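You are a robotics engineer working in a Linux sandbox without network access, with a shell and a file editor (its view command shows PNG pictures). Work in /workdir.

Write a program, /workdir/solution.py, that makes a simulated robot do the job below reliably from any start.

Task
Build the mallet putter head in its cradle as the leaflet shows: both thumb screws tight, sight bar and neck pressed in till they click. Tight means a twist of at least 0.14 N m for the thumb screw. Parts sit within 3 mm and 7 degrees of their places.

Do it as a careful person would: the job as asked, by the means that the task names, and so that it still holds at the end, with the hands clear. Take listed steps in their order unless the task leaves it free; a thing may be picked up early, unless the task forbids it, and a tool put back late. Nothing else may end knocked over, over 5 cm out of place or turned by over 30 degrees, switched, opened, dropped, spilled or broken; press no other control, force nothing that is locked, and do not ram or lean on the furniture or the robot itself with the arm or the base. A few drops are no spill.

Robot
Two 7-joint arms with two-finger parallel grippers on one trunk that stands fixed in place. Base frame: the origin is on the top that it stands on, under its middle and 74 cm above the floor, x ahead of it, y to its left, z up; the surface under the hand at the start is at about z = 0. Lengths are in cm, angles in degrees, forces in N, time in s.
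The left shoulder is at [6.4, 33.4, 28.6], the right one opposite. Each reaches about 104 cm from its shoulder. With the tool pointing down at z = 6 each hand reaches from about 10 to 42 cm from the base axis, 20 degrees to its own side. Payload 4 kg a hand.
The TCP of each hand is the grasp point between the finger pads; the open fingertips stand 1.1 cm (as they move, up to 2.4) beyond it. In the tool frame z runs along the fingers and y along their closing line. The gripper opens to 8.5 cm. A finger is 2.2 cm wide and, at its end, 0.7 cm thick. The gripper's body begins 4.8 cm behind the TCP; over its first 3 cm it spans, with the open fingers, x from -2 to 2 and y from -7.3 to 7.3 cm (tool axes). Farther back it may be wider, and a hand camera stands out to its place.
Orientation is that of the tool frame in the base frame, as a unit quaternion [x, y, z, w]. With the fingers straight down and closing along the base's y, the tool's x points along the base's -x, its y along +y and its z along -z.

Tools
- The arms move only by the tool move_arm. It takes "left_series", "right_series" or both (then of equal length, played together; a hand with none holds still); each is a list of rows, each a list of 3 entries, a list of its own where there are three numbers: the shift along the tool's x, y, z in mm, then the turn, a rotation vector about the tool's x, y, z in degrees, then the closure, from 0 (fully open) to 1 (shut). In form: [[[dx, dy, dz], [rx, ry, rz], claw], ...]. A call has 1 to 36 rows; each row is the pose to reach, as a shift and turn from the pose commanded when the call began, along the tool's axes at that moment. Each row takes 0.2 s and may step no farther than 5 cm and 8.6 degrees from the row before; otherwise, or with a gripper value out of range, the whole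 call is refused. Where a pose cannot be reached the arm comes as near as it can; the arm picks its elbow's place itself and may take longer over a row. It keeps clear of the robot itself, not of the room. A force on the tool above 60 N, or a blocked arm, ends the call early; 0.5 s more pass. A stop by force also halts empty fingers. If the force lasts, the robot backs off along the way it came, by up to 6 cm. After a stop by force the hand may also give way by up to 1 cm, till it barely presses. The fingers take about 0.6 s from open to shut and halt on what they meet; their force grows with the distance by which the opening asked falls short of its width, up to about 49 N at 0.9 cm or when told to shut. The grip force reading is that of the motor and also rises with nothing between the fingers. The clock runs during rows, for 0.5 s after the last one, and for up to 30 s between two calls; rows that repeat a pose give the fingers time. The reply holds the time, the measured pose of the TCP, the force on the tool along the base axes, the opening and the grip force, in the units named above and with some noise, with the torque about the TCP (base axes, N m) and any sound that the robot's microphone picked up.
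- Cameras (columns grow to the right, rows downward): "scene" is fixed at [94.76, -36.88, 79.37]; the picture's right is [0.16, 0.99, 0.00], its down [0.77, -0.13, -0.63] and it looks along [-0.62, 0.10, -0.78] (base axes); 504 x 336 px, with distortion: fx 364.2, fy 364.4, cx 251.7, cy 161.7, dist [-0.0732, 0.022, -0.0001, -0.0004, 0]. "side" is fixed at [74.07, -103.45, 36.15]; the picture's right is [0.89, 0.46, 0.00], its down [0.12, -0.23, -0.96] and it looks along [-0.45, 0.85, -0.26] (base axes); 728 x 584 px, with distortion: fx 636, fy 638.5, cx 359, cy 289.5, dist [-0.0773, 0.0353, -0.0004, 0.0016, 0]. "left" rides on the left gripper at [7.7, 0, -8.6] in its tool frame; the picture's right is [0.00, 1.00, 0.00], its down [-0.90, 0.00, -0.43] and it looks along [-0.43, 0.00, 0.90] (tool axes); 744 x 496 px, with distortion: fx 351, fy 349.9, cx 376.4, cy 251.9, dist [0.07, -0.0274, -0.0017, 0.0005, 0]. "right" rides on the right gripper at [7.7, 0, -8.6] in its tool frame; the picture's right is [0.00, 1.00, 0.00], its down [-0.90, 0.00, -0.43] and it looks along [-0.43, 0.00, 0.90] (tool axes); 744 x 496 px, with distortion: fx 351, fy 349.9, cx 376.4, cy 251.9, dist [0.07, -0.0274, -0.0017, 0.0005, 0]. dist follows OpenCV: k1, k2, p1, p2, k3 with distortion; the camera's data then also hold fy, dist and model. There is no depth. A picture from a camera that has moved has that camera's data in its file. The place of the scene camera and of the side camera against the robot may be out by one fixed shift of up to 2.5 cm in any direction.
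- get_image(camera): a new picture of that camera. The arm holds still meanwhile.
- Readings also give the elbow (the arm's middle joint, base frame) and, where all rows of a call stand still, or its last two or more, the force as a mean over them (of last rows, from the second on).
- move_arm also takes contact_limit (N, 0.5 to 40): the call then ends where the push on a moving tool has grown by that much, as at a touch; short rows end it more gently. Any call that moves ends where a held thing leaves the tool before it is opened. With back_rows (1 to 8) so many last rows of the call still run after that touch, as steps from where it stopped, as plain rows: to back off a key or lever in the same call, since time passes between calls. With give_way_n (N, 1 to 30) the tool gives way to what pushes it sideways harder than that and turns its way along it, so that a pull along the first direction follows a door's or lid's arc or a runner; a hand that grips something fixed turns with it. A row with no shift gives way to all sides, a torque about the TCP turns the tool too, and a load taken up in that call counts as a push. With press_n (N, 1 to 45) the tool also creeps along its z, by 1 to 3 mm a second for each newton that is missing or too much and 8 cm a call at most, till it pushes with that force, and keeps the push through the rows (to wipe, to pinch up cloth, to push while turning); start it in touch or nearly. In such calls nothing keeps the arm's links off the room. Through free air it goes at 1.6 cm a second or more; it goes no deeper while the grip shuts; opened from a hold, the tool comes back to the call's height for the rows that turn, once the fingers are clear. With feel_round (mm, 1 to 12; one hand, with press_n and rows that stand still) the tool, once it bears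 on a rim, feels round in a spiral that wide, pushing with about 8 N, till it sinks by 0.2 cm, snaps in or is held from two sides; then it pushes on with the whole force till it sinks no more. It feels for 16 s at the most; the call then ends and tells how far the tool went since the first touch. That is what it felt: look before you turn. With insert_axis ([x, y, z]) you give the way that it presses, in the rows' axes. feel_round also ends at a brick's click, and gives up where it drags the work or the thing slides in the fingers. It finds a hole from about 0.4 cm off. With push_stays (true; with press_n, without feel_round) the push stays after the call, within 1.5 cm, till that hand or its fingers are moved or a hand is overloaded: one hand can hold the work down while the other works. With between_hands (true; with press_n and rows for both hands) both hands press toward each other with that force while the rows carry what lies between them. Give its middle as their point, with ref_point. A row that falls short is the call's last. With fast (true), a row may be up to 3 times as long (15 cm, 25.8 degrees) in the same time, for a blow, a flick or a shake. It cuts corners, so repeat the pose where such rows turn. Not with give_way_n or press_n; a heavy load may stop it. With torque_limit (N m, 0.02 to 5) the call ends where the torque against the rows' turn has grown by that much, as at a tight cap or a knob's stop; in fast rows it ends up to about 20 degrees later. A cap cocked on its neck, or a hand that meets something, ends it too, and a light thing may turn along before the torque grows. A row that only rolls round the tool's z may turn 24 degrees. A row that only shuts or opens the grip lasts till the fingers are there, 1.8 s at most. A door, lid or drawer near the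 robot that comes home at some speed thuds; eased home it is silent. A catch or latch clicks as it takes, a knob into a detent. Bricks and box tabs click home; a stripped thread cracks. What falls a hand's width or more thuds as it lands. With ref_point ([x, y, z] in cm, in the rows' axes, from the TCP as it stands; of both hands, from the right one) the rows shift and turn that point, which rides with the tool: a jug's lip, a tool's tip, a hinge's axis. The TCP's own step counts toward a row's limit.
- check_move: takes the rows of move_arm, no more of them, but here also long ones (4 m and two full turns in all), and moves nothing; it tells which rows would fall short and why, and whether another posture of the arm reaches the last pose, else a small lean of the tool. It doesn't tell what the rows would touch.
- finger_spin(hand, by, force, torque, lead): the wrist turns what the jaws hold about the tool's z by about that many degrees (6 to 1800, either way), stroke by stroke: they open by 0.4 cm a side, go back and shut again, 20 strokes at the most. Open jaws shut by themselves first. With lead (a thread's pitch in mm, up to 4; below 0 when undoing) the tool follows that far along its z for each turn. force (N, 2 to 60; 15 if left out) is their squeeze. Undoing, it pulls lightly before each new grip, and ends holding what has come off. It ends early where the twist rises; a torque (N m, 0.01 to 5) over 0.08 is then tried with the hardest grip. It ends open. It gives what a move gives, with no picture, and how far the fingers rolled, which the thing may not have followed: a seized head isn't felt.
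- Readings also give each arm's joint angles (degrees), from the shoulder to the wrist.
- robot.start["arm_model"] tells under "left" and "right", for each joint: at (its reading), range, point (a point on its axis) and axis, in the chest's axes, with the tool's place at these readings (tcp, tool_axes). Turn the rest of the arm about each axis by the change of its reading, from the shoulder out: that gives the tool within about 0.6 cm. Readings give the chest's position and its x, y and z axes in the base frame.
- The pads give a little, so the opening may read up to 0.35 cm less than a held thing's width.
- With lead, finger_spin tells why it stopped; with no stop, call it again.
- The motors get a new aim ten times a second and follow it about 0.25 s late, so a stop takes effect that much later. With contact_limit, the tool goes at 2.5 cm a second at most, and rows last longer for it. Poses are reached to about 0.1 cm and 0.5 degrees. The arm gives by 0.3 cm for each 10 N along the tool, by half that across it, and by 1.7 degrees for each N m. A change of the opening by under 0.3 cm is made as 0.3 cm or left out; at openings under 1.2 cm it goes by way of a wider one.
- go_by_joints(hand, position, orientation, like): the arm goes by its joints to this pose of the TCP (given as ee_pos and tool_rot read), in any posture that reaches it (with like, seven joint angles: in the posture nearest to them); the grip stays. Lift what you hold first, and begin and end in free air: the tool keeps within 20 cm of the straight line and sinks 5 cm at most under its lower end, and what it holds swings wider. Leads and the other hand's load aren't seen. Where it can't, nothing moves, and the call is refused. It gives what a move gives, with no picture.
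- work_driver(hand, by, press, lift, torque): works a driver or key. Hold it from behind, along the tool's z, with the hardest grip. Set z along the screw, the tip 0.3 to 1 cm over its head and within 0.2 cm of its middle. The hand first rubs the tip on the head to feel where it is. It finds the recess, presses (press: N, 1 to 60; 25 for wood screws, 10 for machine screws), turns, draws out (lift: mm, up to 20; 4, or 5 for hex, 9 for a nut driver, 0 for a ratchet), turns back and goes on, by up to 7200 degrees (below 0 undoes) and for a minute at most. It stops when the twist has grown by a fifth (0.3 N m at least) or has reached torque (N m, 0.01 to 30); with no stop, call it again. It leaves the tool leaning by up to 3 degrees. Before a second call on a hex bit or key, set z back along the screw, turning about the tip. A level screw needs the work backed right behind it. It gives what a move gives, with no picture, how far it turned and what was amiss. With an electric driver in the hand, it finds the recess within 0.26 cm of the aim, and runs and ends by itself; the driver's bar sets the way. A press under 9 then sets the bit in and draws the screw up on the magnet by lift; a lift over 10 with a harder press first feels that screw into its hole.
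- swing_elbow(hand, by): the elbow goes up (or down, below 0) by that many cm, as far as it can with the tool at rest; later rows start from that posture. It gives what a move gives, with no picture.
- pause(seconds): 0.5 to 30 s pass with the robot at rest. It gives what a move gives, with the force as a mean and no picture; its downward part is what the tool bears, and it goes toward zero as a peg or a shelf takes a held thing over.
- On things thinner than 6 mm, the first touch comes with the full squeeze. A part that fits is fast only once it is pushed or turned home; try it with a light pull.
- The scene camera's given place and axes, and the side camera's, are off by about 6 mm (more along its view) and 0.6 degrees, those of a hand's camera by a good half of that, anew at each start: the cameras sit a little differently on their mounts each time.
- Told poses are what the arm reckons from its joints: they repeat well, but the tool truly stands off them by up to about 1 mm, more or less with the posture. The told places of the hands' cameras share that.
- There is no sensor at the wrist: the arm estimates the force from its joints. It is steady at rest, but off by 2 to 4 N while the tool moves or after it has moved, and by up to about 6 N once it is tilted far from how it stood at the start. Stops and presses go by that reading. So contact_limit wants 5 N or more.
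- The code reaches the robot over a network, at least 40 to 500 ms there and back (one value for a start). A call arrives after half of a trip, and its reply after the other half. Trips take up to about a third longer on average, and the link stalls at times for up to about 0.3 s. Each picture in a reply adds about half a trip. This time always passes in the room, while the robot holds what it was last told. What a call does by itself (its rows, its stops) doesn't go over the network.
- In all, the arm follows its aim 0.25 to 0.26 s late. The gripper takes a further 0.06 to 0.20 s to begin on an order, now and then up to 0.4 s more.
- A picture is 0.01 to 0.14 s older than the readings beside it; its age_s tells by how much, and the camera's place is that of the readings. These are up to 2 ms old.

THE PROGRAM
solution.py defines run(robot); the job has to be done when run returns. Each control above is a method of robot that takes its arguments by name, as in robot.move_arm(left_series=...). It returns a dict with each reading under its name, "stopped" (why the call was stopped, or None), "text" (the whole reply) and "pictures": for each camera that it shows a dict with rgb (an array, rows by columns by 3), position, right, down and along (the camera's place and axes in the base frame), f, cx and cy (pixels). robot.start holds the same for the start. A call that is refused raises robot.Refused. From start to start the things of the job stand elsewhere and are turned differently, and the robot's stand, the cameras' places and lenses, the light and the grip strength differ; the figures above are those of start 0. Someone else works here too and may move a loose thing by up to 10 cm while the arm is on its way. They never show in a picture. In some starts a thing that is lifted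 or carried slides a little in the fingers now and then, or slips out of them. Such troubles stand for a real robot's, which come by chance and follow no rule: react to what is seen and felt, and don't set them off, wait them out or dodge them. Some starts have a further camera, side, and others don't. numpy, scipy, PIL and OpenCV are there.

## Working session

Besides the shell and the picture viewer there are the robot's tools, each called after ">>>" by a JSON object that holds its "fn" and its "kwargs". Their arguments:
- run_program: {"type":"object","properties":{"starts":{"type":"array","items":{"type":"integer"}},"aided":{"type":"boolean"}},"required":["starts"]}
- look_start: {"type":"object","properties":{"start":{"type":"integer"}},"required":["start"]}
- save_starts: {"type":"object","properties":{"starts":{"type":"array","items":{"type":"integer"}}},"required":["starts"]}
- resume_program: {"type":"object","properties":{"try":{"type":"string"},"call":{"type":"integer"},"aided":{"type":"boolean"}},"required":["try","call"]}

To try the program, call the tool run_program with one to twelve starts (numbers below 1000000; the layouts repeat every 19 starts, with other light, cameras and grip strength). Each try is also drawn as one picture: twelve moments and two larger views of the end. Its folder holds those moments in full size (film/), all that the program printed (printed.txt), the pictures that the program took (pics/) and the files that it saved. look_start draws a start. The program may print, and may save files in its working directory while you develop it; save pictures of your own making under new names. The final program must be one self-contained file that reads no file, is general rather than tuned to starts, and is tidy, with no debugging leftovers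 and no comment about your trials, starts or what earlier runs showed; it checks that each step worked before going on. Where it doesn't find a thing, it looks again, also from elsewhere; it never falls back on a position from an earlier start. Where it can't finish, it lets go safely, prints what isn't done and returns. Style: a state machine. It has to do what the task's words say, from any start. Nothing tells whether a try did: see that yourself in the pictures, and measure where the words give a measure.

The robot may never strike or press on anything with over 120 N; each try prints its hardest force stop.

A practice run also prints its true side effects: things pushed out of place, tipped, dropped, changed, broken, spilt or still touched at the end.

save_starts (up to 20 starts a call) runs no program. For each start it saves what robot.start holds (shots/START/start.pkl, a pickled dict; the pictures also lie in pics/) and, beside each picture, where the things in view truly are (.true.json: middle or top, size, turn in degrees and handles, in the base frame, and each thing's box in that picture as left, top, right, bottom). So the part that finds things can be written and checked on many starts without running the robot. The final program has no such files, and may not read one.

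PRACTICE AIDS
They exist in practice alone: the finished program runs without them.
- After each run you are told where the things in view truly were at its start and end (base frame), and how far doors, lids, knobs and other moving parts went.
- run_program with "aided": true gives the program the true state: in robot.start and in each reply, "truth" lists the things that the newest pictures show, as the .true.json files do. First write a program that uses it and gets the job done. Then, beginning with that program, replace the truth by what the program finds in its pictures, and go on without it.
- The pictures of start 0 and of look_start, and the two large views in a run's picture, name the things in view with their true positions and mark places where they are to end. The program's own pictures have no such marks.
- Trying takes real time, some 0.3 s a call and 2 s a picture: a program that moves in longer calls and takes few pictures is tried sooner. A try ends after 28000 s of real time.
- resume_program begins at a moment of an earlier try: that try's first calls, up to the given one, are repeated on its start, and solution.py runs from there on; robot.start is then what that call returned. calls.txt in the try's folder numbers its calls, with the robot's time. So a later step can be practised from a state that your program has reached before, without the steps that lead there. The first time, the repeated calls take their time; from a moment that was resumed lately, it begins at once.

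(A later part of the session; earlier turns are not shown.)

```bash
cd /workdir; for r in 95 98; do echo == $r; awk '/STRESS DROP/{f=1} f' runs/023_start$r/trace.txt | grep -E "face insert \[|seat=|>>|SEARCH|STRESS|fit fit" | cut -c1-150 | awk '/^SEARCH/{n++; next} {if(n) print "  ("n" searches)"; n=0; print}' | head -34; done
```

```text
== 95
   STRESS DROP [37.01 -20.44 9.33|y-82.5 t175.1]
>> face insert into its slot: the face insert slipped out of the fingers
  (2 searches)
>> face insert into its slot: the face insert is not where it was seen
    face insert [36.84 -18.18 2.50|y100.0 t0.0] 0.55/0.41 s17 
>> face insert into its slot: the face insert is not where it was seen
    face insert [40.30 -29.53 1.74|y-134.8 t90.0] 0.66/0.60 s17 
  (1 searches)
>> face insert into its slot: the face insert is not where it was seen
    face insert [36.76 -18.47 3.33|y109.1 t18.9] 0.54/0.46 s17 LOOSE
  (1 searches)
>> face insert into its slot: the face insert is not where it was seen
    face insert [43.62 -23.74 1.05|y54.3 t25.4] 0.52/0.64 s18 LOOSE
    face insert [37.53 -20.60 2.52|y100.4 t0.0] 0.55/0.72 s17 
    right w0.5 seat=False cost 5.0 n1 pick [  34.   21.    6.    0.   -0. -101.] place [ 44.  90.   3.   0.   0. -90.] [6.20 11.30 -0.00|y180.0 t0.0]
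   fit fit face insert 0.95 (-0.07 -0.00 -0.00|-0.3 +0.3 +0.0)
    face insert [6.28 11.26 0.01|y0.5 t0.7] 0.89/0.83 s18 LOOSE
    right w0.5 seat=False cost 4.4 n1 pick [44. 90.  3. -1.  0. 90.] place [46. 99.  3.  0.  0. 81.] [-1.15 12.70 -0.00|y0.0 t0.0]
   fit fit face insert 0.96 (+0.04 -0.00 +0.01|+0.7 +0.6 -0.2)
    face insert [-1.23 12.75 -0.01|y-0.2 t0.0] 0.94/0.88 s18 
    right w0.5 seat=True cost 2.3 n1 pick [46. 99.  4.  0.  0. 81.] place [ 28.  18.   5.  -0.  -0. 117.] [32.33 -24.26 1.13|y-44.9 t0.0]
   fit fit face insert 0.79 (-0.11 +0.01 -0.00|-0.5 +0.2 +0.7)
>> Done: face insert into its slot
>> The putter head is built.
== 98
   STRESS DROP [30.01 -11.25 9.30|y86.6 t173.4]
>> face insert into its slot: the face insert slipped out of the fingers
  (1 searches)
    face insert [32.42 -10.33 2.81|y-96.4 t90.0] 0.68/0.67 s18 
    left w5.4 seat=False cost 9.5 n1 pick [  50.  -60.    5.   -0.   -0. -126.] place [ 35. -73.   2.   0.   0.  28.] [15.22 0.53 0.24|y45.0 t90.0]
   fit fit face insert 0.76 (-0.00 -0.00 -0.00|+0.1 -1.5 +0.1)
    face insert [16.88 -1.16 0.24|y-135.2 t90.0] 0.64/0.92 s18 
    left w5.4 seat=False cost 18.7 n3 pick [ 34. -74.   2.   0.   0.  28.] place [ 32. -62.   2.   0.   0. -73.] [19.77 3.52 0.24|y135.0 t90.0]
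   fit fit face insert 0.67 (+0.01 +0.00 +0.00|-0.3 -1.1 -0.2)
    face insert [21.43 5.09 0.24|y-44.5 t90.0] 0.65/0.93 s18 
    left w5.4 seat=False cost 18.6 n3 pick [ 32. -64.   2.   0.   0. -71.] place [ 32. -62.   2.   0.   0. 107.] [19.77 3.52 0.24|y135.0 t90.0]
   fit fit face insert 0.85 (-0.02 +0.00 +0.00|+0.2 +4.7 -0.1)
    face insert [21.37 5.06 0.22|y-45.2 t90.0] 0.62/0.95 s18 
    left w5.4 seat=False cost 18.6 n3 pick [ 32. -64.   2.   0.  -0. -71.] place [ 32. -62.   2.   0.   0. 107.] [19.77 3.52 0.24|y135.0 t90.0]
   fit fit face insert 0.78 (+0.07 -0.00 +0.02|+0.0 +4.6 +0.0)
    face insert [19.78 3.52 0.22|y135.1 t90.0] 0.69/0.92 s18 
    left w5.4 seat=False cost 12.4 n2 pick [ 33. -21.   2. -41.  18.  66.] place [  34.  -20.    3.  -41.   19. -115.] [20.55 4.30 -0.00|y-45.0 t0.0]
   fit fit face insert 0.78 (-0.04 -0.01 +0.01|-0.0 +0.2 +0.4)
    face insert [20.91 4.66 0.25|y-44.9 t90.0] 0.72/0.93 s18 
    left w5.4 seat=False cost 18.6 n3 pick [ 33. -65.   2.   0.  -0. -70.] place [ 32. -62.   2.   0.   0. 107.] [19.77 3.52 0.24|y135.0 t90.0]
   fit fit face insert 0.66 (+0.08 -0.00 +0.02|+0.2 +3.6 +0.4)
    face insert [19.78 3.45 0.19|y134.5 t89.4] 0.71/0.93 s18 LOOSE
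    left w5.4 seat=False cost 9.5 n1 pick [ 32. -63.   2.   1.   0. 107.] place [ 32. -47.   2.   0.   0. -43.] [27.55 11.35 0.24|y0.0 t90.0]
   fit fit face insert 0.74 (+0.05 +0.00 +0.01|+0.3 +0.9 -0.0)
    face insert [27.61 11.33 0.25|y0.0 t90.0] 0.64/0.94 s18 
    left w5.4 seat=False cost 12.6 n2 pick [ 45. -61.   2.  14.  26. -29.] place [  38.  -12.    2.  -50.   33. -123.] [22.30 4.65 -0.00|y-45.0 t0.0]
   fit fit face insert 0.71 (+0.08 -0.00 +0.01|-0.1 +1.5 +0.1)
    face insert [22.34 4.67 -0.00|y135.4 t0.0] 0.96/0.90 s18 
    left w0.5 seat=True cost 1.7 n1 pick [ 33. -60.   4.  -0.  -0.  15.] place [ 47. -65.   5.   0.   0. -25.] [25.76 -10.02 1.19|y89.8 t0.0]
   fit fit face insert 0.96 (-0.05 +0.00 -0.00|+0.1 -0.2 +0.0)
>> Done: face insert into its slot
>> The putter head is built.
```

```bash
cd /workdir && ls && wc -l src/*.py && cat build.sh && cat dev/hook.py
```

```text
build.sh
dev
pics
runs
shots
solution.py
src
start0
tmp
    19 src/00_head.py
   220 src/10_geometry.py
    71 src/15_hand.py
   212 src/20_models.py
   304 src/30_view.py
   487 src/40_find.py
   217 src/50_arm.py
    63 src/55_scene.py
   333 src/60_plan.py
   101 src/65_rig.py
   540 src/70_job.py
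  2567 total
#!/bin/bash
# ./build.sh            final program; ./build.sh dev [extra files]  with logging hook
cd /workdir
if [ "$1" = dev ]; then shift; cat src/*.py "$@" dev/hook.py > solution.py; else cat src/*.py > solution.py; fi
python3 -m py_compile solution.py && wc -l solution.py; rm -rf __pycache__


# ---- dev hook: logs every call ----
import pickle as _pk, time as _tm, traceback as _tb, os as _os
_T = []
def _P(p): return '[%.2f %.2f %.2f|y%.1f t%.1f]' % (*p[:3, 3], yaw_of(p), tilt_of(p))
def _D(a, b):
    d = inverse(a) @ b; return '(%+.2f %+.2f %+.2f|%+.1f %+.1f %+.1f)' % (*d[:3, 3], *rotation_vector(d[:3, :3]))
_LIVE = not _os.environ.get('REPLAY')
def _note(*a):
    _T.append(' '.join(str(x) for x in a))
    if _LIVE: open('trace.txt', 'a').write(_T[-1] + '\n')
class _Log:
    def __init__(s): s.n = 0; s.size = 0
    def __len__(s): return s.n - 1
    def append(s, e):
        s.n += 1
        if _LIVE: b = _pk.dumps(e); open('log.pk.%02d' % (s.size // 22000000), 'ab').write(b); s.size += len(b)
class Spy:
    def __init__(s, robot):
        s._r = robot; s.start = robot.start; s.Refused = robot.Refused; s.log = _Log(); s.t0 = _tm.time(); s.wall = 0.
        st = dict(s.start); st['pictures'] = {k: {**p, 'rgb': cv2.imencode('.png', np.asarray(p['rgb']))[1].tobytes()} for k, p in st['pictures'].items()}
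        s.log.append(('start', {}, st))
    def __getattr__(s, name):
        def f(**kw):
            t = _tm.time()
            try: r = getattr(s._r, name)(**kw)
            except s.Refused as e: _note('   REFUSED', name, str(e)[:300]); raise
            s.wall += _tm.time() - t
            e = dict(r)
            if e.get('pictures'): e['pictures'] = {k: {**p, 'rgb': p.get('png') or cv2.imencode('.png', np.asarray(p['rgb']))[1].tobytes()} for k, p in e['pictures'].items()}
            s.log.append((name, kw, e)); h = 'left' if 'left_series' in kw or 'left' in (kw.get('hand'), kw.get('camera')) else 'right'
            extra = [l for l in r.get('text', '').split('\n') if l and not l.startswith(('left', 'right', 'time', 'chest'))]
            opts = {k: v for k, v in kw.items() if 'series' not in k and k != 'insert_axis'}
            if name == 'get_image': _note('   #%d pic' % len(s.log))
            elif name == 'check_move':
                if 'fall short' in r['text']: _note('   #%d check' % len(s.log), r['text'][:300])
            elif opts or extra or r.get('stopped'):
                _note('   #%d' % len(s.log), name, opts, 'z%.2f' % r[h + '_ee_pos'][2], 'F', r[h + '_force'], 'o', r[h + '_opening'], 'STOP' if r.get('stopped') else '', ' '.join(extra)[:420])
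            return r
        return f
    def dump(s):
        print('calls', len(s.log), 'peak MB', __import__('resource').getrusage(0).ru_maxrss // 1024)
_fit = fit_edges
def fit_edges(things, views, spread, reaches, others=(), axes=np.eye(3), lens=None):
    before = things[0].pose if things else None
    r = _fit(things, views, spread, reaches, others, axes, lens)
    import sys; who = sys._getframe(1).f_code.co_name; who2 = sys._getframe(2).f_code.co_name
    if things and (who == 'anchor' or who2 == 'draw_out' or who2 in ('approach', '__init__')):
        A = pose_of(axes, things[0].centre); B = before @ inverse(things[0].pose) @ A
        _note('   fit', who, things[0].kind.name, '%.2f' % r.mean(), _D(B, A))
    return r
_measure = Search.measure
def _meas(self, pose, spread, error):
    t = _measure(self, pose, spread, error)
    if error == 0.2: _note('   seat', t.kind.name, '%.2f/%.2f' % (t.edges, t.colour), _D(pose, t.pose))
    return t
Search.measure = _meas
_hsup = Hold.support; _HF = []
def _hs(self, *a): t = _hsup(self, *a); _HF.append(t); return t
Hold.support = _hs
_bears = View.bears_out
def _bo(self, *a): r = _bears(self, *a); _note('   bears %.2f' % r); return r
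View.bears_out = _bo
_follow = Hold.follow
def _fol(self, view, k):
    b = self.pose; del _HF[:]; _follow(self, view, k)
    _note('   follow n%d firm %.1f slid %.1f' % (len(self.imprint.points), _HF[-2], _HF[-1]), _D(np.eye(4), inverse(self.pads) @ self.pose @ inverse(b) @ self.pads))
Hold.follow = _fol
_plan = Planner.plan; _COST = [0]
def _pl(self, *a): r = _plan(self, *a); _COST[0] = '%.1f n%d' % (self.cost, len(r)) if r else '-'; return r
Planner.plan = _pl
def _traced(state):
    if state.__name__ in ('survey', 'finish', 'give_up'): return state
    def f():
        try: return state()
        except Exception as e:
            if type(e).__name__ != 'End': _note('FAULT', _tb.format_exc()[-1200:])
            raise
    f.__name__ = state.__name__; return f
def _jobrun(job):
    state = job.survey; _print = print; said = []
    def _say(*a):
        _note('>>', *a)
        if not str(a[0]).startswith('Done'): said.append(' '.join(a))
    globals()['print'] = _say
    try:
        while state:
            name = state.__name__; _note(name.upper(), 't=%.0f' % job.rig.arms[0].readings['time']); state = job.advance(_traced(state))
            if name in ('inspect', 'locate', 'search'):
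                for th in job.scene.things if name == 'inspect' else [job.part] if name == 'locate' else []: _note('   ', th.kind.name, _P(th.pose), '%.2f/%.2f s%.0f' % (th.edges, th.colour, th.scale), 'LOOSE' if th.spread is LOOSE else '')
                if job.scene.missing(): _note('    missing', [k.name for k in job.scene.missing()])
            if name == 'plan' and job.transfer:
                tr = job.transfer; _note('    %s w%.1f seat=%s cost %s pick' % (tr.arm.side, tr.grip.width, tr.to_seat, _COST[0]), tr.arm.chain.to_polar(tr.pick).round(), 'place', tr.arm.chain.to_polar(tr.place).round(), _P(tr.goal))
            if name == 'align': _note('    place z %.2f' % job.transfer.place[2, 3])
            if name == 'fasten' and job.target is not None: _note('    target z %.2f' % job.target[2, 3])
            if _STOP and _STOP(job, name): break
    finally:
        globals()['print'] = _print
        _print(len(said) - 1, 'setbacks:', ' | '.join(t.split(': ', 1)[-1][:60] for t in said[:-1][:6]), '\n', said[-1][:150] if said else '')
_STOP = None
Job.run = _jobrun
_run = run
def run(robot):
    spy = Spy(robot)
    try: _run(spy)
    except Exception: print(_tb.format_exc()[-900:])
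    finally: spy.dump()
```

```bash
cd /workdir && cat src/70_job.py
```

```text
# ------------------------------------------------------------------------------------------------
# The job
# ------------------------------------------------------------------------------------------------

TIGHT = 0.2
MOST_TRIES = 20


class Step:
    """A step of the leaflet.  place: the part's seat on its base.  rim: the height, on the base,
    from which the part is guided.  For a part that has to be fastened or felt, proud: how far above
    its seat it stands before that; spot: where on it the fingertips go; yaws: how they may be turned."""

    def __init__(self, name, kind, base, place, rim, proud=0.0, spot=None, yaws=range(0, 360, 30)):
        self.name, self.kind, self.base, self.place, self.rim = name, kind, base, place, rim
        self.proud, self.spot, self.yaws = proud, spot, yaws
        self.tries, self.fast = 0, spot is None


def leaflet_steps():
    sides = ("left", "right")
    return ([Step("mallet body into the cradle", BODY, CRADLE, (0, 0, 0.8), 1.6),
             Step("face insert into its slot", INSERT, BODY, (0, -4.67, 0.4), 2.6, 0.0, (0, 0, 2.2), (0, 180))]
            + [Step(f"{kind.name} into the {side} {row} pocket", kind, BODY, (*place, 0.4), 1.8)
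               for kind, row, places in ((BRASS, "front", FRONT_POCKETS), (RED, "rear", REAR_POCKETS))
               for side, place in zip(sides, places)]
            + [Step("crown plate on to the body", CROWN, BODY, (0, 0, 1.8), 2.6)]
            + [Step(f"{side} thumb screw in and tight", SCREW, BODY, (*place, 1.5), 2.6, 0.3, (0, 0, 1.25))
               for side, place in zip(sides, SCREW_HOLES)]
            + [Step("sight bar pressed in", BAR, CROWN, (0, 0.4, 0), 0.8, 0.4, (0, 0, 1.0)),
               Step("neck pressed in", NECK, BODY, (*SOCKET, 0.8), 2.6, 0.2, (0, 0.6, 5.25), (90, 270))])


class Job:
    """The state machine.  Each state is a method that gives the next state, or None at the end.

    survey - inspect - choose - locate - plan - approach - pick (- draw_out) - carry - align - lower
    - release - check, and for insert, screws, sight bar and neck on to fasten - tighten or press
    - check.  A part that needs a new grip, or is in the way, goes from release back to choose.
    search, drag, lost, put_back, take_out, recover and give_up deal with what goes wrong.
    """

    def __init__(self, robot):
        self.scene, self.steps = Scene(), leaflet_steps()
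        self.rig = Rig(robot, self.scene)
        self.arm = self.part = self.transfer = self.hold = self.target = None
        self.views, self.sights, self.banned = [], [], []
        self.aside, self.misses = False, 0

    def run(self):
        state = self.survey
        while state:
            state = self.advance(state)

    def advance(self, state):
        try:
            return state()
        except (ArithmeticError, LookupError, TypeError, ValueError, cv2.error) as fault:
            if state in (self.survey, self.finish, self.give_up):
                raise
            return self.setback(f"no result from {state.__name__} ({fault!r})", self.recover)

    # -- helpers ---------------------------------------------------------------------------------

    @property
    def step(self):
        return self.steps[0]

    @property
    def cradle(self):
        return self.scene.first(CRADLE)

    def seat(self, proud=0.0):
        return self.scene.first(self.step.base).pose @ shift(*self.step.place) @ shift(z=proud)

    def rim(self):
        return self.scene.first(self.step.base).pose[2, 3] + self.step.rim

    def take_in(self, views, point):
        """Brings the scene round a point up to date."""
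        known = len(self.scene.loose())
        review_things(self.scene, views, point)
        find_things(self.scene, views[-1:])
        if len(self.scene.loose()) < known:
            self.plan_search(point)

    def plan_search(self, point):
        """Lists the sights in which to seek a part: round that point, then all over the table."""
        spots = [apply(self.cradle.pose, (x, y, 0)) for x in (0, 22, -22, 42, -42) for y in (3, -20)]
        spots.sort(key=lambda spot: np.linalg.norm(spot - point))
        self.sights = ([(point, WIDE + 3), (point, WIDE)] + [(spot, FAR) for spot in spots]
                       + [(spot, WIDE) for spot in spots])

    def anchor(self, view):
        """Measures the cradle and then what is in it, as this hand sees them from here."""
        group = [thing for thing in self.scene.things if thing.seated]
        others = [thing for thing in self.scene.around(self.cradle, 0.0) if not thing.seated]
        reaches = reaches_for(0.3, view.scale(self.cradle.centre))
        fit_edges(group, [view], (0.3, 0.3, 0.15, 0.05, 0.05, 1.0), reaches, others)
        group.remove(self.cradle)
        if group:
            fit_edges(group, [view], (0.05, 0.05, 0.002, 0.01, 0.01, 0.4), reaches[-3:], others + [self.cradle])

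    def in_seat(self, view):
        """The step's part as the picture shows it in its seat, or None."""
        kind, proud = self.step.kind, self.step.proud
        search = Search(self.scene, kind, [view], self.part)
        part = max((search.measure(self.seat(height), (0.06, 0.06, 0.03 + proud / 4, 0.5, 0.5, 1), 0.2)
                    for height in {0.0, proud}), key=lambda reading: reading.edges)
        others = [thing for thing in self.scene.around(part, 0.5) if thing is not self.part]
        return part if view.bears_out(part, others) > 0.65 or min(part.edges, part.colour) > 0.5 else None

    def draft(self, part, aside, ignore=()):
        """The first transfer on the part's way to its seat or out of the way, or None."""
        planner = Planner(self.scene, self.rig.arms, part, self.banned, ignore)
        transfers = planner.plan() if aside else planner.plan(self.seat(self.step.proud), self.rim())
        return next(iter(transfers), None)

    def holding(self):
        width = self.transfer.grip.width
        return max(width - 0.5, 0.1) < self.arm.opening < width + 0.3

    def back_off(self):
        hover = hover_of(self.arm.tool)
        self.arm.move(line(self.arm.tool, hover, 1.5))
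        self.arm.settle(hover, 0.5)

    def free_hand(self):
        """Sets down what the hand holds right where it is, opens the jaws and draws them back."""
        arm, part = self.arm, self.part
        if part and part.held:
            arm.move(line(arm.tool, raised(arm.tool, -arm.tool[2, 3]), 0.5), contact_limit=8)
            part.pose, part.held, part.scale = arm.tool @ self.hold.pose, False, 0.0
        if arm and not arm.parked:
            arm.set_opening(max(arm.asked, arm.opening + LEAST_SLACK))
            self.back_off()

    def setback(self, why, state):
        """Counts a failed try, and goes on with that state unless there have been too many."""
        print(f"{self.step.name}: {why}")
        self.step.tries += 1
        return state if self.step.tries < MOST_TRIES else self.give_up

    # -- finding the parts -----------------------------------------------------------------------

    def survey(self):
        """Looks over the table with both hands, and calibrates their cameras."""
        rig = self.rig
        for arm in rig.arms:
            arm.open_views.append(arm.view(arm.robot.start["pictures"][arm.side], rig.other(arm)))
        views = [arm.open_views[0] for arm in rig.arms]
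        for arm in rig.arms:
            rig.rise(arm)
        for azimuth in (25, 45, 0):
            for arm, inward in zip(rig.arms, (-1, 1)):
                pose = arm.chain.from_polar((31, inward * azimuth, SURVEY_HEIGHT, 0, 0, 0))
                rig.travel(arm, pose, floor=SURVEY_HEIGHT - 3)
                views.append(rig.look(arm))
            find_things(self.scene, views)
            if self.cradle:
                self.cradle.seated = True
                for arm in rig.arms:
                    rig.choose_parking(arm)
                self.plan_search(self.cradle.centre)
                return self.inspect
        print("The cradle is nowhere to be seen.")
        return self.give_up

    def inspect(self):
        """Has a close look at the cradle, for loose parts in it and round it."""
        view = self.rig.look_at(self.cradle.centre, WIDE)
        if view:
            self.anchor(view)
            self.take_in([view], self.cradle.centre)
        return self.choose

    def choose(self):
        """Takes the next part that the leaflet asks for, or first what lies on it or in its seat."""
        if not self.steps:
            return self.finish
        if self.sights and any(kind.pinches for kind in self.scene.missing()):
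            return self.search
        parts = [thing for thing in self.scene.loose() if thing.kind is self.step.kind]
        if not parts:
            self.step.tries += MOST_TRIES // 3
            self.plan_search(self.cradle.centre)
            return self.setback(f"no {self.step.kind.name} is to be seen", self.search)
        part = max(parts, key=lambda thing: (thing is self.part, thing.score))
        ghosts = [(Thing(part.kind, self.seat(lift)), 0.35) for lift in (0.2, 1.5, 3.0)]
        ghosts += [(Thing(part.kind, raised(part.pose, 1.0)), -0.2)]
        self.part = next((thing for thing in self.scene.loose() if thing is not part
                          and any(thing.overlaps(*ghost) for ghost in ghosts)), part)
        self.aside = self.part is not part
        return self.locate

    def search(self):
        """Takes one more look for missing parts."""
        point, distance = self.sights.pop(0)
        view = self.rig.look_at(point, distance)
        if view:
            review_things(self.scene, [view], point)
            find_things(self.scene, [view])
        return self.choose

    def locate(self):
        """Has a close look at the part and at what lies round it, and a second one if in doubt.  The
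        hand sees a held insert only edge on, so one that lies oddly is first set on the bare mat."""
        part, self.views = self.part, []
        draft = self.draft(part, self.aside)
        for _ in range(2):
            point = part.centre
            view = self.rig.look_at(point, WIDE if part.kind in CARRIERS else NEAR,
                                    draft and draft.arm, draft and draft.pick)
            if view is None:
                return self.setback(f"no place from which to see the {part.kind.name}", self.inspect)
            self.views.append(view)
            part.scale = 0.0
            self.take_in(self.views, point)
            if part not in self.scene.things:
                return self.setback(f"the {part.kind.name} is not where it was seen", self.choose)
            if part.score > CLEAR and part.usual and self.scene.lies_plainly(part):
                break
        self.aside |= part.kind is INSERT and not self.scene.lies_plainly(part)
        return self.plan

    # -- moving a part ---------------------------------------------------------------------------

    def plan(self):
        """Finds a grip and a way for the part; if other parts allow none, one of them goes first."""
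        part = self.part
        self.transfer = self.draft(part, self.aside)
        if self.transfer:
            return self.approach
        near = self.scene.around(part, 6.0) + self.scene.around(Thing(self.step.kind, self.seat()), 6.0)
        near = [thing for thing in self.scene.loose() if thing in near and thing is not part]
        near.sort(key=lambda thing: np.linalg.norm(thing.centre - part.centre))
        if near and self.draft(part, self.aside, near):
            for thing in [thing for thing in near if self.draft(part, self.aside, [thing])] + near:
                if self.draft(thing, True):
                    self.part, self.aside = thing, True
                    return self.setback(f"the {thing.kind.name} is in the way", self.locate)
        hemmed_in = self.scene.margin == NARROW_MARGIN and not self.scene.in_block(part)
        self.banned, self.scene.margin = [], NARROW_MARGIN
        self.step.tries += 1
        return self.setback(f"no grip found for the {part.kind.name}", self.drag if hemmed_in else self.locate)

    def drag(self):
        """Rests the tips of the shut jaws on a part that they cannot get round, and draws it clear."""
        pull = way_out(self.scene, self.part)
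        hovers = shift(z=2.5) @ touches(self.scene, self.part, pull)
        choice = self.rig.send([(strain + lean_of(hover) / 20, arm, hover) for arm in self.rig.arms
                                for hover, strain in zip(hovers, arm.chain.strain(hovers)) if np.isfinite(strain)], 0.0)
        if choice:
            arm = self.arm = choice[1]
            arm.settle(choice[2], 0.1)
            if arm.move(line(arm.tool, raised(arm.tool, -3.1), 0.25), contact_limit=7):
                start = raised(arm.tool, -0.3)
                arm.move([start, start] + line(start, pull @ start, 0.5), contact_limit=25)
                self.part.pose = shift(*(arm.tool - start)[:2, 3]) @ self.part.pose
            self.back_off()
            self.rig.eyes = []
        return self.locate

    def approach(self):
        """Goes to just over the part, and measures it once more from there."""
        transfer, part, rig = self.transfer, self.part, self.rig
        arm = self.arm = transfer.arm
        self.banned.append((arm, transfer.pick))
        rig.park(rig.other(arm))
        arm.set_opening(transfer.grip.width + LEAST_SLACK)
        if not (rig.travel(arm, hover_of(transfer.pick)) and arm.can_reach([transfer.pick])):
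            return self.setback(f"the hand cannot get to the {part.kind.name} like this", self.plan)
        arm.set_opening(rig.widest_opening(transfer.pick, transfer.grip.width))
        views = [rig.look(arm)] + ([] if self.scene.lies_plainly(part) else self.views)
        if views[0].share_shown(part) < 0.6:
            return self.pick
        fresh = Search(self.scene, part.kind, views, part).measure(part.pose, part.spread, 0.3)
        distance, angle = part.kind.mismatch(fresh.pose, part.pose)
        if fresh.score < LIKELY or distance > 0.5 or angle > 12:
            return self.setback(f"the {part.kind.name} does not lie as it did", self.locate)
        transfer.pick = part.kind.alike(fresh.pose, part.pose) @ inverse(part.pose) @ transfer.pick
        part.adopt(fresh)
        return self.pick

    def pick(self):
        """Lowers the open jaws round the part, shuts them and lifts it."""
        transfer, arm, part = self.transfer, self.arm, self.part
        near = between(transfer.pick, hover_of(transfer.pick), 0.35)
        if not arm.move(line(arm.tool, near, 1.0), contact_limit=15):
            arm.move(line(near, transfer.pick, 0.4), contact_limit=10)
        if difference(arm.tool, transfer.pick)[0] > 0.25:
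            self.back_off()
            return self.setback("the fingers met something on their way down", self.locate)
        arm.settle(transfer.pick, 0.03)
        opening = arm.asked
        arm.set_opening(0.0)
        self.hold = self.holding() and Hold(part.kind, inverse(transfer.grip.pose), self.rig.look(arm),
                                            self.scene.around(part, 0.0))
        if not self.hold or self.hold.amiss and self.step.tries < MOST_TRIES // 2:
            why = f"the jaws have shut to {arm.opening:.2f} cm, but not on the {part.kind.name} as meant"
            arm.set_opening(opening)
            self.back_off()
            return self.setback(why, self.locate)
        part.held, self.misses = True, 0
        self.rig.sounds.clear()
        if self.scene.in_block(part):
            return self.draw_out
        arm.move(line(arm.tool, lift_of(self.scene, arm.tool, transfer.grip.width), 0.75))
        return self.carry

    def draw_out(self):
        """Sets a part upright in its hole, so that it does not jam, draws it out, and looks whether
        the parts block has stayed behind."""
        arm, block = self.arm, self.scene.first(BLOCK)
        pivot = arm.tool @ self.hold.pose @ shift(z=0.6)
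        upright = swung(pivot, 2, UP) @ inverse(pivot) @ arm.tool
        arm.settle(upright, 0.05)
        arm.move(line(upright, raised(upright, 3.0), 0.4))
        self.part.pose = arm.tool @ self.hold.pose
        view = self.rig.look(arm)
        reaches = reaches_for(0.5, view.scale(self.part.centre))
        stayed, came = (fit_edges([Thing(BLOCK, pose)], [view], spread, reaches, [self.part]).mean()
                        for pose, spread in ((block.pose, FIRM), (raised(block.pose, 2.5), LOOSE)))
        if stayed > min(came, CLEAR):
            return self.carry
        self.free_hand()
        return self.setback(f"the {self.part.kind.name} sticks in the parts block", self.locate)

    def carry(self):
        """Takes the part to just over its goal."""
        transfer, arm = self.transfer, self.arm
        arrived = (self.holding() and self.rig.travel(arm, transfer.above_goal(), transfer.balls(), [self.part])
                   and arm.can_reach([transfer.place]))
        if not self.holding():
            return self.lost
        if not arrived:
            self.banned.append((arm, transfer.place))
            return self.setback(f"no way with the {self.part.kind.name} like this", self.put_back)
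        return self.align

    def put_back(self):
        """Makes the place where the part was taken its goal."""
        if self.transfer.back:
            return self.release
        self.transfer.turn_back()
        return self.lower if difference(self.arm.tool, self.transfer.place)[0] < 4 else self.carry

    def align(self):
        """Measures, in one picture, how the part sits in the fingers and where it is to go."""
        transfer, part = self.transfer, self.part
        view = self.rig.look(self.arm)
        self.hold.follow(view, self.misses > 0)
        part.pose = view.tool @ self.hold.pose
        if transfer.to_seat:
            self.anchor(view)
            transfer.goal = part.kind.alike(self.seat(self.step.proud), transfer.goal)
            transfer.rim = self.rim()
        if part.kind.round:
            transfer.goal = part.kind.alike(transfer.goal, part.pose)
        place = transfer.goal @ inverse(self.hold.pose)
        transfer.place = raised(place, drop_for(place, transfer.grip.width)[0])
        return self.lower

    def lower(self):
        """Lowers the part to its goal.  If it lands on the rim, it is measured anew, and from then
        on the hand also feels round for the way in."""
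        transfer, arm = self.transfer, self.arm
        depth = transfer.depth()
        above = raised(transfer.place, depth + 0.4)
        slack = np.clip(depth - 0.4, 0.25, 0.45) if transfer.to_seat else 0.5

        def short():
            return arm.tool[2, 3] - transfer.place[2, 3]

        if not arm.move(line(arm.tool, above, 0.8), contact_limit=10):
            arm.settle(above)
            if self.holding():
                arm.move(line(above, raised(transfer.place, -0.05), 0.2), contact_limit=8)
        if self.holding() and self.misses and depth > 0.3 and slack < short() < depth + 0.3:
            arm.move([arm.tool] * 3, press_n=12, feel_round=3, insert_axis=(-arm.tool[2, :3]).tolist())
        if not self.holding():
            return self.lost
        if short() < slack:
            return self.release
        self.misses += 1
        if self.misses > 2 and (transfer.back or depth < 0.3):
            return self.release
        arm.move(line(arm.tool, transfer.above_goal(), 1.0))
        if not self.holding():
            return self.lost
        if self.misses < 3:
            return self.align
        self.misses = 0
        return self.setback(f"the {self.part.kind.name} does not go down to its place", self.put_back)

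    def release(self):
        """Lets go of the part and draws the hand back."""
        transfer, arm, part = self.transfer, self.arm, self.part
        part.pose, part.spread, part.held = arm.tool @ self.hold.pose, FIRM, False
        arm.set_opening(self.rig.widest_opening(arm.tool, transfer.grip.width))
        self.back_off()
        part.pose, part.scale, self.misses = transfer.goal, 0.0, 0
        if transfer.back:
            return self.inspect
        self.banned, self.rig.eyes = [], []
        self.step.tries += not transfer.to_seat
        if self.step.tries >= MOST_TRIES:
            return self.give_up
        return self.check if transfer.to_seat else self.choose

    def lost(self):
        """The part has left the fingers; it may have fallen into its seat, or lies near the hand."""
        part = self.part
        part.pose, part.held = self.arm.tool @ self.hold.pose, False
        self.scene.things.remove(part)
        self.back_off()
        self.banned, self.rig.eyes = [], []
        self.plan_search(part.centre * (1, 1, 0))
        over_seat = self.transfer.to_seat and np.linalg.norm((part.pose - self.seat())[:2, 3]) < 4
        return self.setback(f"the {part.kind.name} slipped out of the fingers",
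                            self.check if over_seat else self.choose)

    def recover(self):
        """Begins the step anew with an empty hand, from a look at the part's seat."""
        self.free_hand()
        return self.check

    # -- finishing a step ------------------------------------------------------------------------

    def check(self):
        """Looks whether the part sits in its seat, if need be from two sides."""
        step, scene, views, reading = self.step, self.scene, [], None
        point = (self.cradle.centre + self.seat()[:3, 3]) / 2
        while reading is None and len(views) < 2:
            views.append(self.rig.look_at(point, WIDE - 2, self.arm))
            if views[-1] is None:
                return self.setback("no place from which to see the cradle", self.check)
            self.anchor(views[-1])
            reading = self.in_seat(views[-1])
        if self.part in scene.things:
            scene.things.remove(self.part)
        if reading is None:
            step.fast = step.spot is None
            self.take_in(views, point)
            self.plan_search(point)
            return self.setback(f"the {step.kind.name} is not in its seat", self.choose)
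        part = self.part = reading
        seat = self.seat(0.0 if step.fast else step.proud)
        part.pose = flat(*part.pose[:2, 3], seat[2, 3], yaw_of(part.pose)) if part.kind in CARRIERS else seat
        part.seated = True
        scene.things.append(part)
        if not step.fast:
            return self.fasten
        print("Done:", self.steps.pop(0).name)
        self.part, self.banned, self.rig.eyes, scene.margin = None, [], [], WIDE_MARGIN
        return self.choose

    def fasten(self):
        """Brings a hand upright over the part: open to turn a screw, shut to press anything else."""
        step, screw = self.step, self.step.kind is SCREW
        width = SCREW.pinches[0].width * screw
        grips = [shift(*step.spot) @ turn(z=yaw) @ DOWN @ shift(z=-tip_reach(width)) for yaw in step.yaws]
        hovers = np.array([raised(self.seat() @ grip, 4.0) for grip in grips])
        choices = [(strain + abs(arm.chain.to_polar(hover)[5]) / 90, arm, hover) for arm in self.rig.arms
                   for hover, strain in zip(hovers, arm.chain.strain(hovers)) if np.isfinite(strain)]
        choice = self.rig.send(choices, 1.7 * width)
        if choice is None:
            return self.setback(f"no way to the {step.kind.name}", self.check)
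        self.arm, grip = choice[1], inverse(self.seat()) @ raised(choice[2], -4.0)
        self.anchor(self.rig.look(self.arm))
        self.target = self.seat() @ grip
        return self.tighten if screw else self.press

    def tighten(self):
        """Turns the screw down with the fingers till it takes the twist."""
        step, arm = self.step, self.arm
        start = raised(self.target, step.proud)
        arm.move(line(arm.tool, start, 0.8), contact_limit=10)
        if difference(arm.tool, start)[0] < 0.25:
            arm.settle(start)
            for _ in range(3):
                reply = arm.call("finger_spin", hand=arm.side, by=1800, force=20, torque=TIGHT, lead=1)
                if reply["stopped"]:
                    step.fast = "torque asked" in reply["stopped"]
                    break
        self.back_off()
        return self.check if step.fast else self.setback("the screw is not tight yet", self.check)

    def press(self):
        """Feels for the top of the part, and presses it down till it clicks if it has to."""
        step, arm = self.step, self.arm

        def proud():
            return arm.tool[2, 3] - self.target[2, 3]

        def clicked():
            return any("snap" in sound or "click" in sound for sound in self.rig.sounds)

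        above = raised(self.target, step.proud + 0.6)
        if not arm.move(line(arm.tool, above, 1.0), contact_limit=10):
            arm.settle(above)
            arm.move(line(above, self.target, 0.2), contact_limit=8)
        excess = proud() - step.proud
        if excess > 0.25:
            self.back_off()
            self.misses += 1
            return self.setback(f"it stands {excess:.1f} cm too high", self.check if self.misses < 2 else self.take_out)
        if step.proud:
            arm.move([arm.tool] * 10, press_n=45)
            if not clicked():
                arm.move(line(arm.tool, raised(arm.tool, -0.45), 0.1))
        step.fast = not step.proud or proud() < (0.3 if clicked() else 0.3 * step.proud)
        self.back_off()
        return self.check if step.fast else self.setback("it has not clicked home", self.check)

    def take_out(self):
        """Counts a part that sits askew in its seat as loose again, to be set aside and taken afresh."""
        self.part.seated, self.part.spread, self.aside = False, SHAKY, True
        return self.locate

    # -- the end ---------------------------------------------------------------------------------

    def finish(self):
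        for arm in self.rig.arms:
            self.rig.park(arm)
        print("The putter head is built.")

    def give_up(self):
        """Sets down what the hand holds, takes both hands away and tells what is left to do."""
        self.free_hand()
        for arm in self.rig.arms:
            if arm.parking is not None:
                self.rig.park(arm)
        print("Not done: " + "; ".join(step.name for step in self.steps) + ".")


def run(robot):
    Job(robot).run()
```

```bash
cd /workdir && cat src/55_scene.py && grep -n "LOOSE\|FIRM\|SHAKY\|ASKEW" src/*.py
```

```text
# ------------------------------------------------------------------------------------------------
# Keeping clear of things
# ------------------------------------------------------------------------------------------------

# The heights to which a way rises at its start (None: only as it goes) and its end, and its bow.
ROUTE_SHAPES = ((0, 0, 0), (0, 0, -10), (11, 11, 0), (0, 0, 8), (None, 0, 8), (11, 11, -14), (31, 31, 0),
                (31, 31, -15))


def ball_gap(balls, others):
    """The least gap between balls (pose, ball, 4) and others (the same, or one set for all)."""
    others = others.reshape((-1,) + others.shape[-2:])
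    squares = ((balls[..., :3] ** 2).sum(-1)[:, :, None] + (others[..., :3] ** 2).sum(-1)[:, None]
               - 2 * balls[..., :3] @ others[..., :3].transpose(0, 2, 1))
    gaps = np.sqrt(np.maximum(squares, 0)) - balls[:, :, None, 3] - others[:, None, :, 3]
    return gaps.min((1, 2))


class Router:
    """Finds ways for an arm while the other one stands still."""

    def __init__(self, scene, arm, other_balls):
        self.scene, self.chain, self.other_balls = scene, arm.chain, other_balls

    def gaps(self, track, poses, balls, ignore):
        """At each pose, the gap round the hand (given as balls) and the gap round the arm."""
        hand = carried(poses, balls)
        links = np.array([self.chain.link_balls(joints) for joints in track])
        arm = np.min([self.scene.gap(links[:, 7:], ignore),
                      ball_gap(np.concatenate([hand, links[:, 6:]], 1), self.other_balls) - 0.5,
                      ball_gap(hand, links[:, :13])], axis=0)
        return self.scene.gap(hand, ignore), arm

    def straight(self, joints, poses, ignore=()):
        """The joint angles at the end of a short way close to the work, or None."""
        track = self.chain.follow(joints, poses)
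        if track is None or self.gaps(track, poses, HAND_BALLS, ignore)[1].min() < 0:
            return None
        return track[-1]

    def route(self, joints, start, goal, balls, ignore=(), floor=0.0):
        """A way through free air and the joint angles at its end, or None.  The balls cover the
        hand and its load; between the ends they keep above the floor."""
        lows = [(lambda at: (at[0, :, 2] - at[0, :, 3]).min())(carried(pose, balls))
                for pose in (start, goal)]
        roll = self.chain.to_polar(goal)[5] - self.chain.to_polar(start)[5]
        windings = [0] if abs(roll) < 100 else [0, -360 * np.sign(roll)]
        for (*heights, bow), winding in itertools.product(ROUTE_SHAPES, windings):
            top, end = (pose if height is None else raised(pose, max(max(height, floor) - low, 0))
                        for pose, low, height in zip((start, goal), lows, heights))
            poses = line(start, top) + self.chain.sweep(top, end, winding, bow) + line(end, goal)
            poses = [b for a, b in zip([start] + poses, poses) if not np.allclose(a, b)] or [goal]
            hand = self.scene.gap(carried([start] + poses, balls), ignore)
            if hand[1:].min() < min(1.0, self.scene.margin, hand[0] - 0.1, max(hand[-1] - 0.1, 0.2)):
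                continue
            track = self.chain.follow(joints, poses)
            if track is not None:
                arm = self.gaps([joints] + track, [start] + poses, balls, ignore)[1]
                if arm[1:].min() >= min(0.0, arm[0] - 0.1) and arm[-1] >= 0:
                    return poses, track[-1]
        return None
src/20_models.py:151:FIRM = (0.5, 0.5, 0.02, 0.02, 0.02, 12)
src/20_models.py:152:SHAKY = (0.3, 0.3, 0.03, 6, 6, 8)
src/20_models.py:153:LOOSE = (0.5, 0.5, 0.5, 8, 8, 12)
src/20_models.py:163:    scale: their pixels to the cm.  spread: how freely it was fitted; FIRM where it lies flat on
src/20_models.py:164:    something, SHAKY in a hole, and LOOSE otherwise.  footing: how far it seemed to float or be sunk."""
src/20_models.py:166:    def __init__(self, kind, pose, spread=FIRM):
src/40_find.py:16:ASKEW = [shift(0, -4.67) @ turn(z=side) @ shift(2.77 - 2.2 / np.tan(np.radians(lean)), 0, 0.4)
src/40_find.py:89:        return thing.spread is FIRM and (on_mat or thing.kind in CARRIERS) or self.in_block(thing)
src/40_find.py:310:            if spread is LOOSE:
src/40_find.py:322:        return [self.measure(pose, SHAKY if self.kind is NECK else FIRM, 0.4) for pose in self.scene.berths(self.kind)
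src/40_find.py:331:        found = [self.measure(pose, FIRM, error) for pose in self.outlines(place, 4 if kind in CARRIERS else 9)]
src/40_find.py:341:                thing = self.measure(pose, LOOSE, error)
src/40_find.py:348:        poses = [body.pose @ pose for body in self.scene.all(BODY) if body.seated for pose in ASKEW]
src/40_find.py:349:        return [self.measure(pose, SHAKY, 0.3) for pose in poses
src/70_job.py:325:                        for pose, spread in ((block.pose, FIRM), (raised(block.pose, 2.5), LOOSE)))
src/70_job.py:401:        part.pose, part.spread, part.held = arm.tool @ self.hold.pose, FIRM, False
src/70_job.py:520:        self.part.seated, self.part.spread, self.aside = False, SHAKY, True
```

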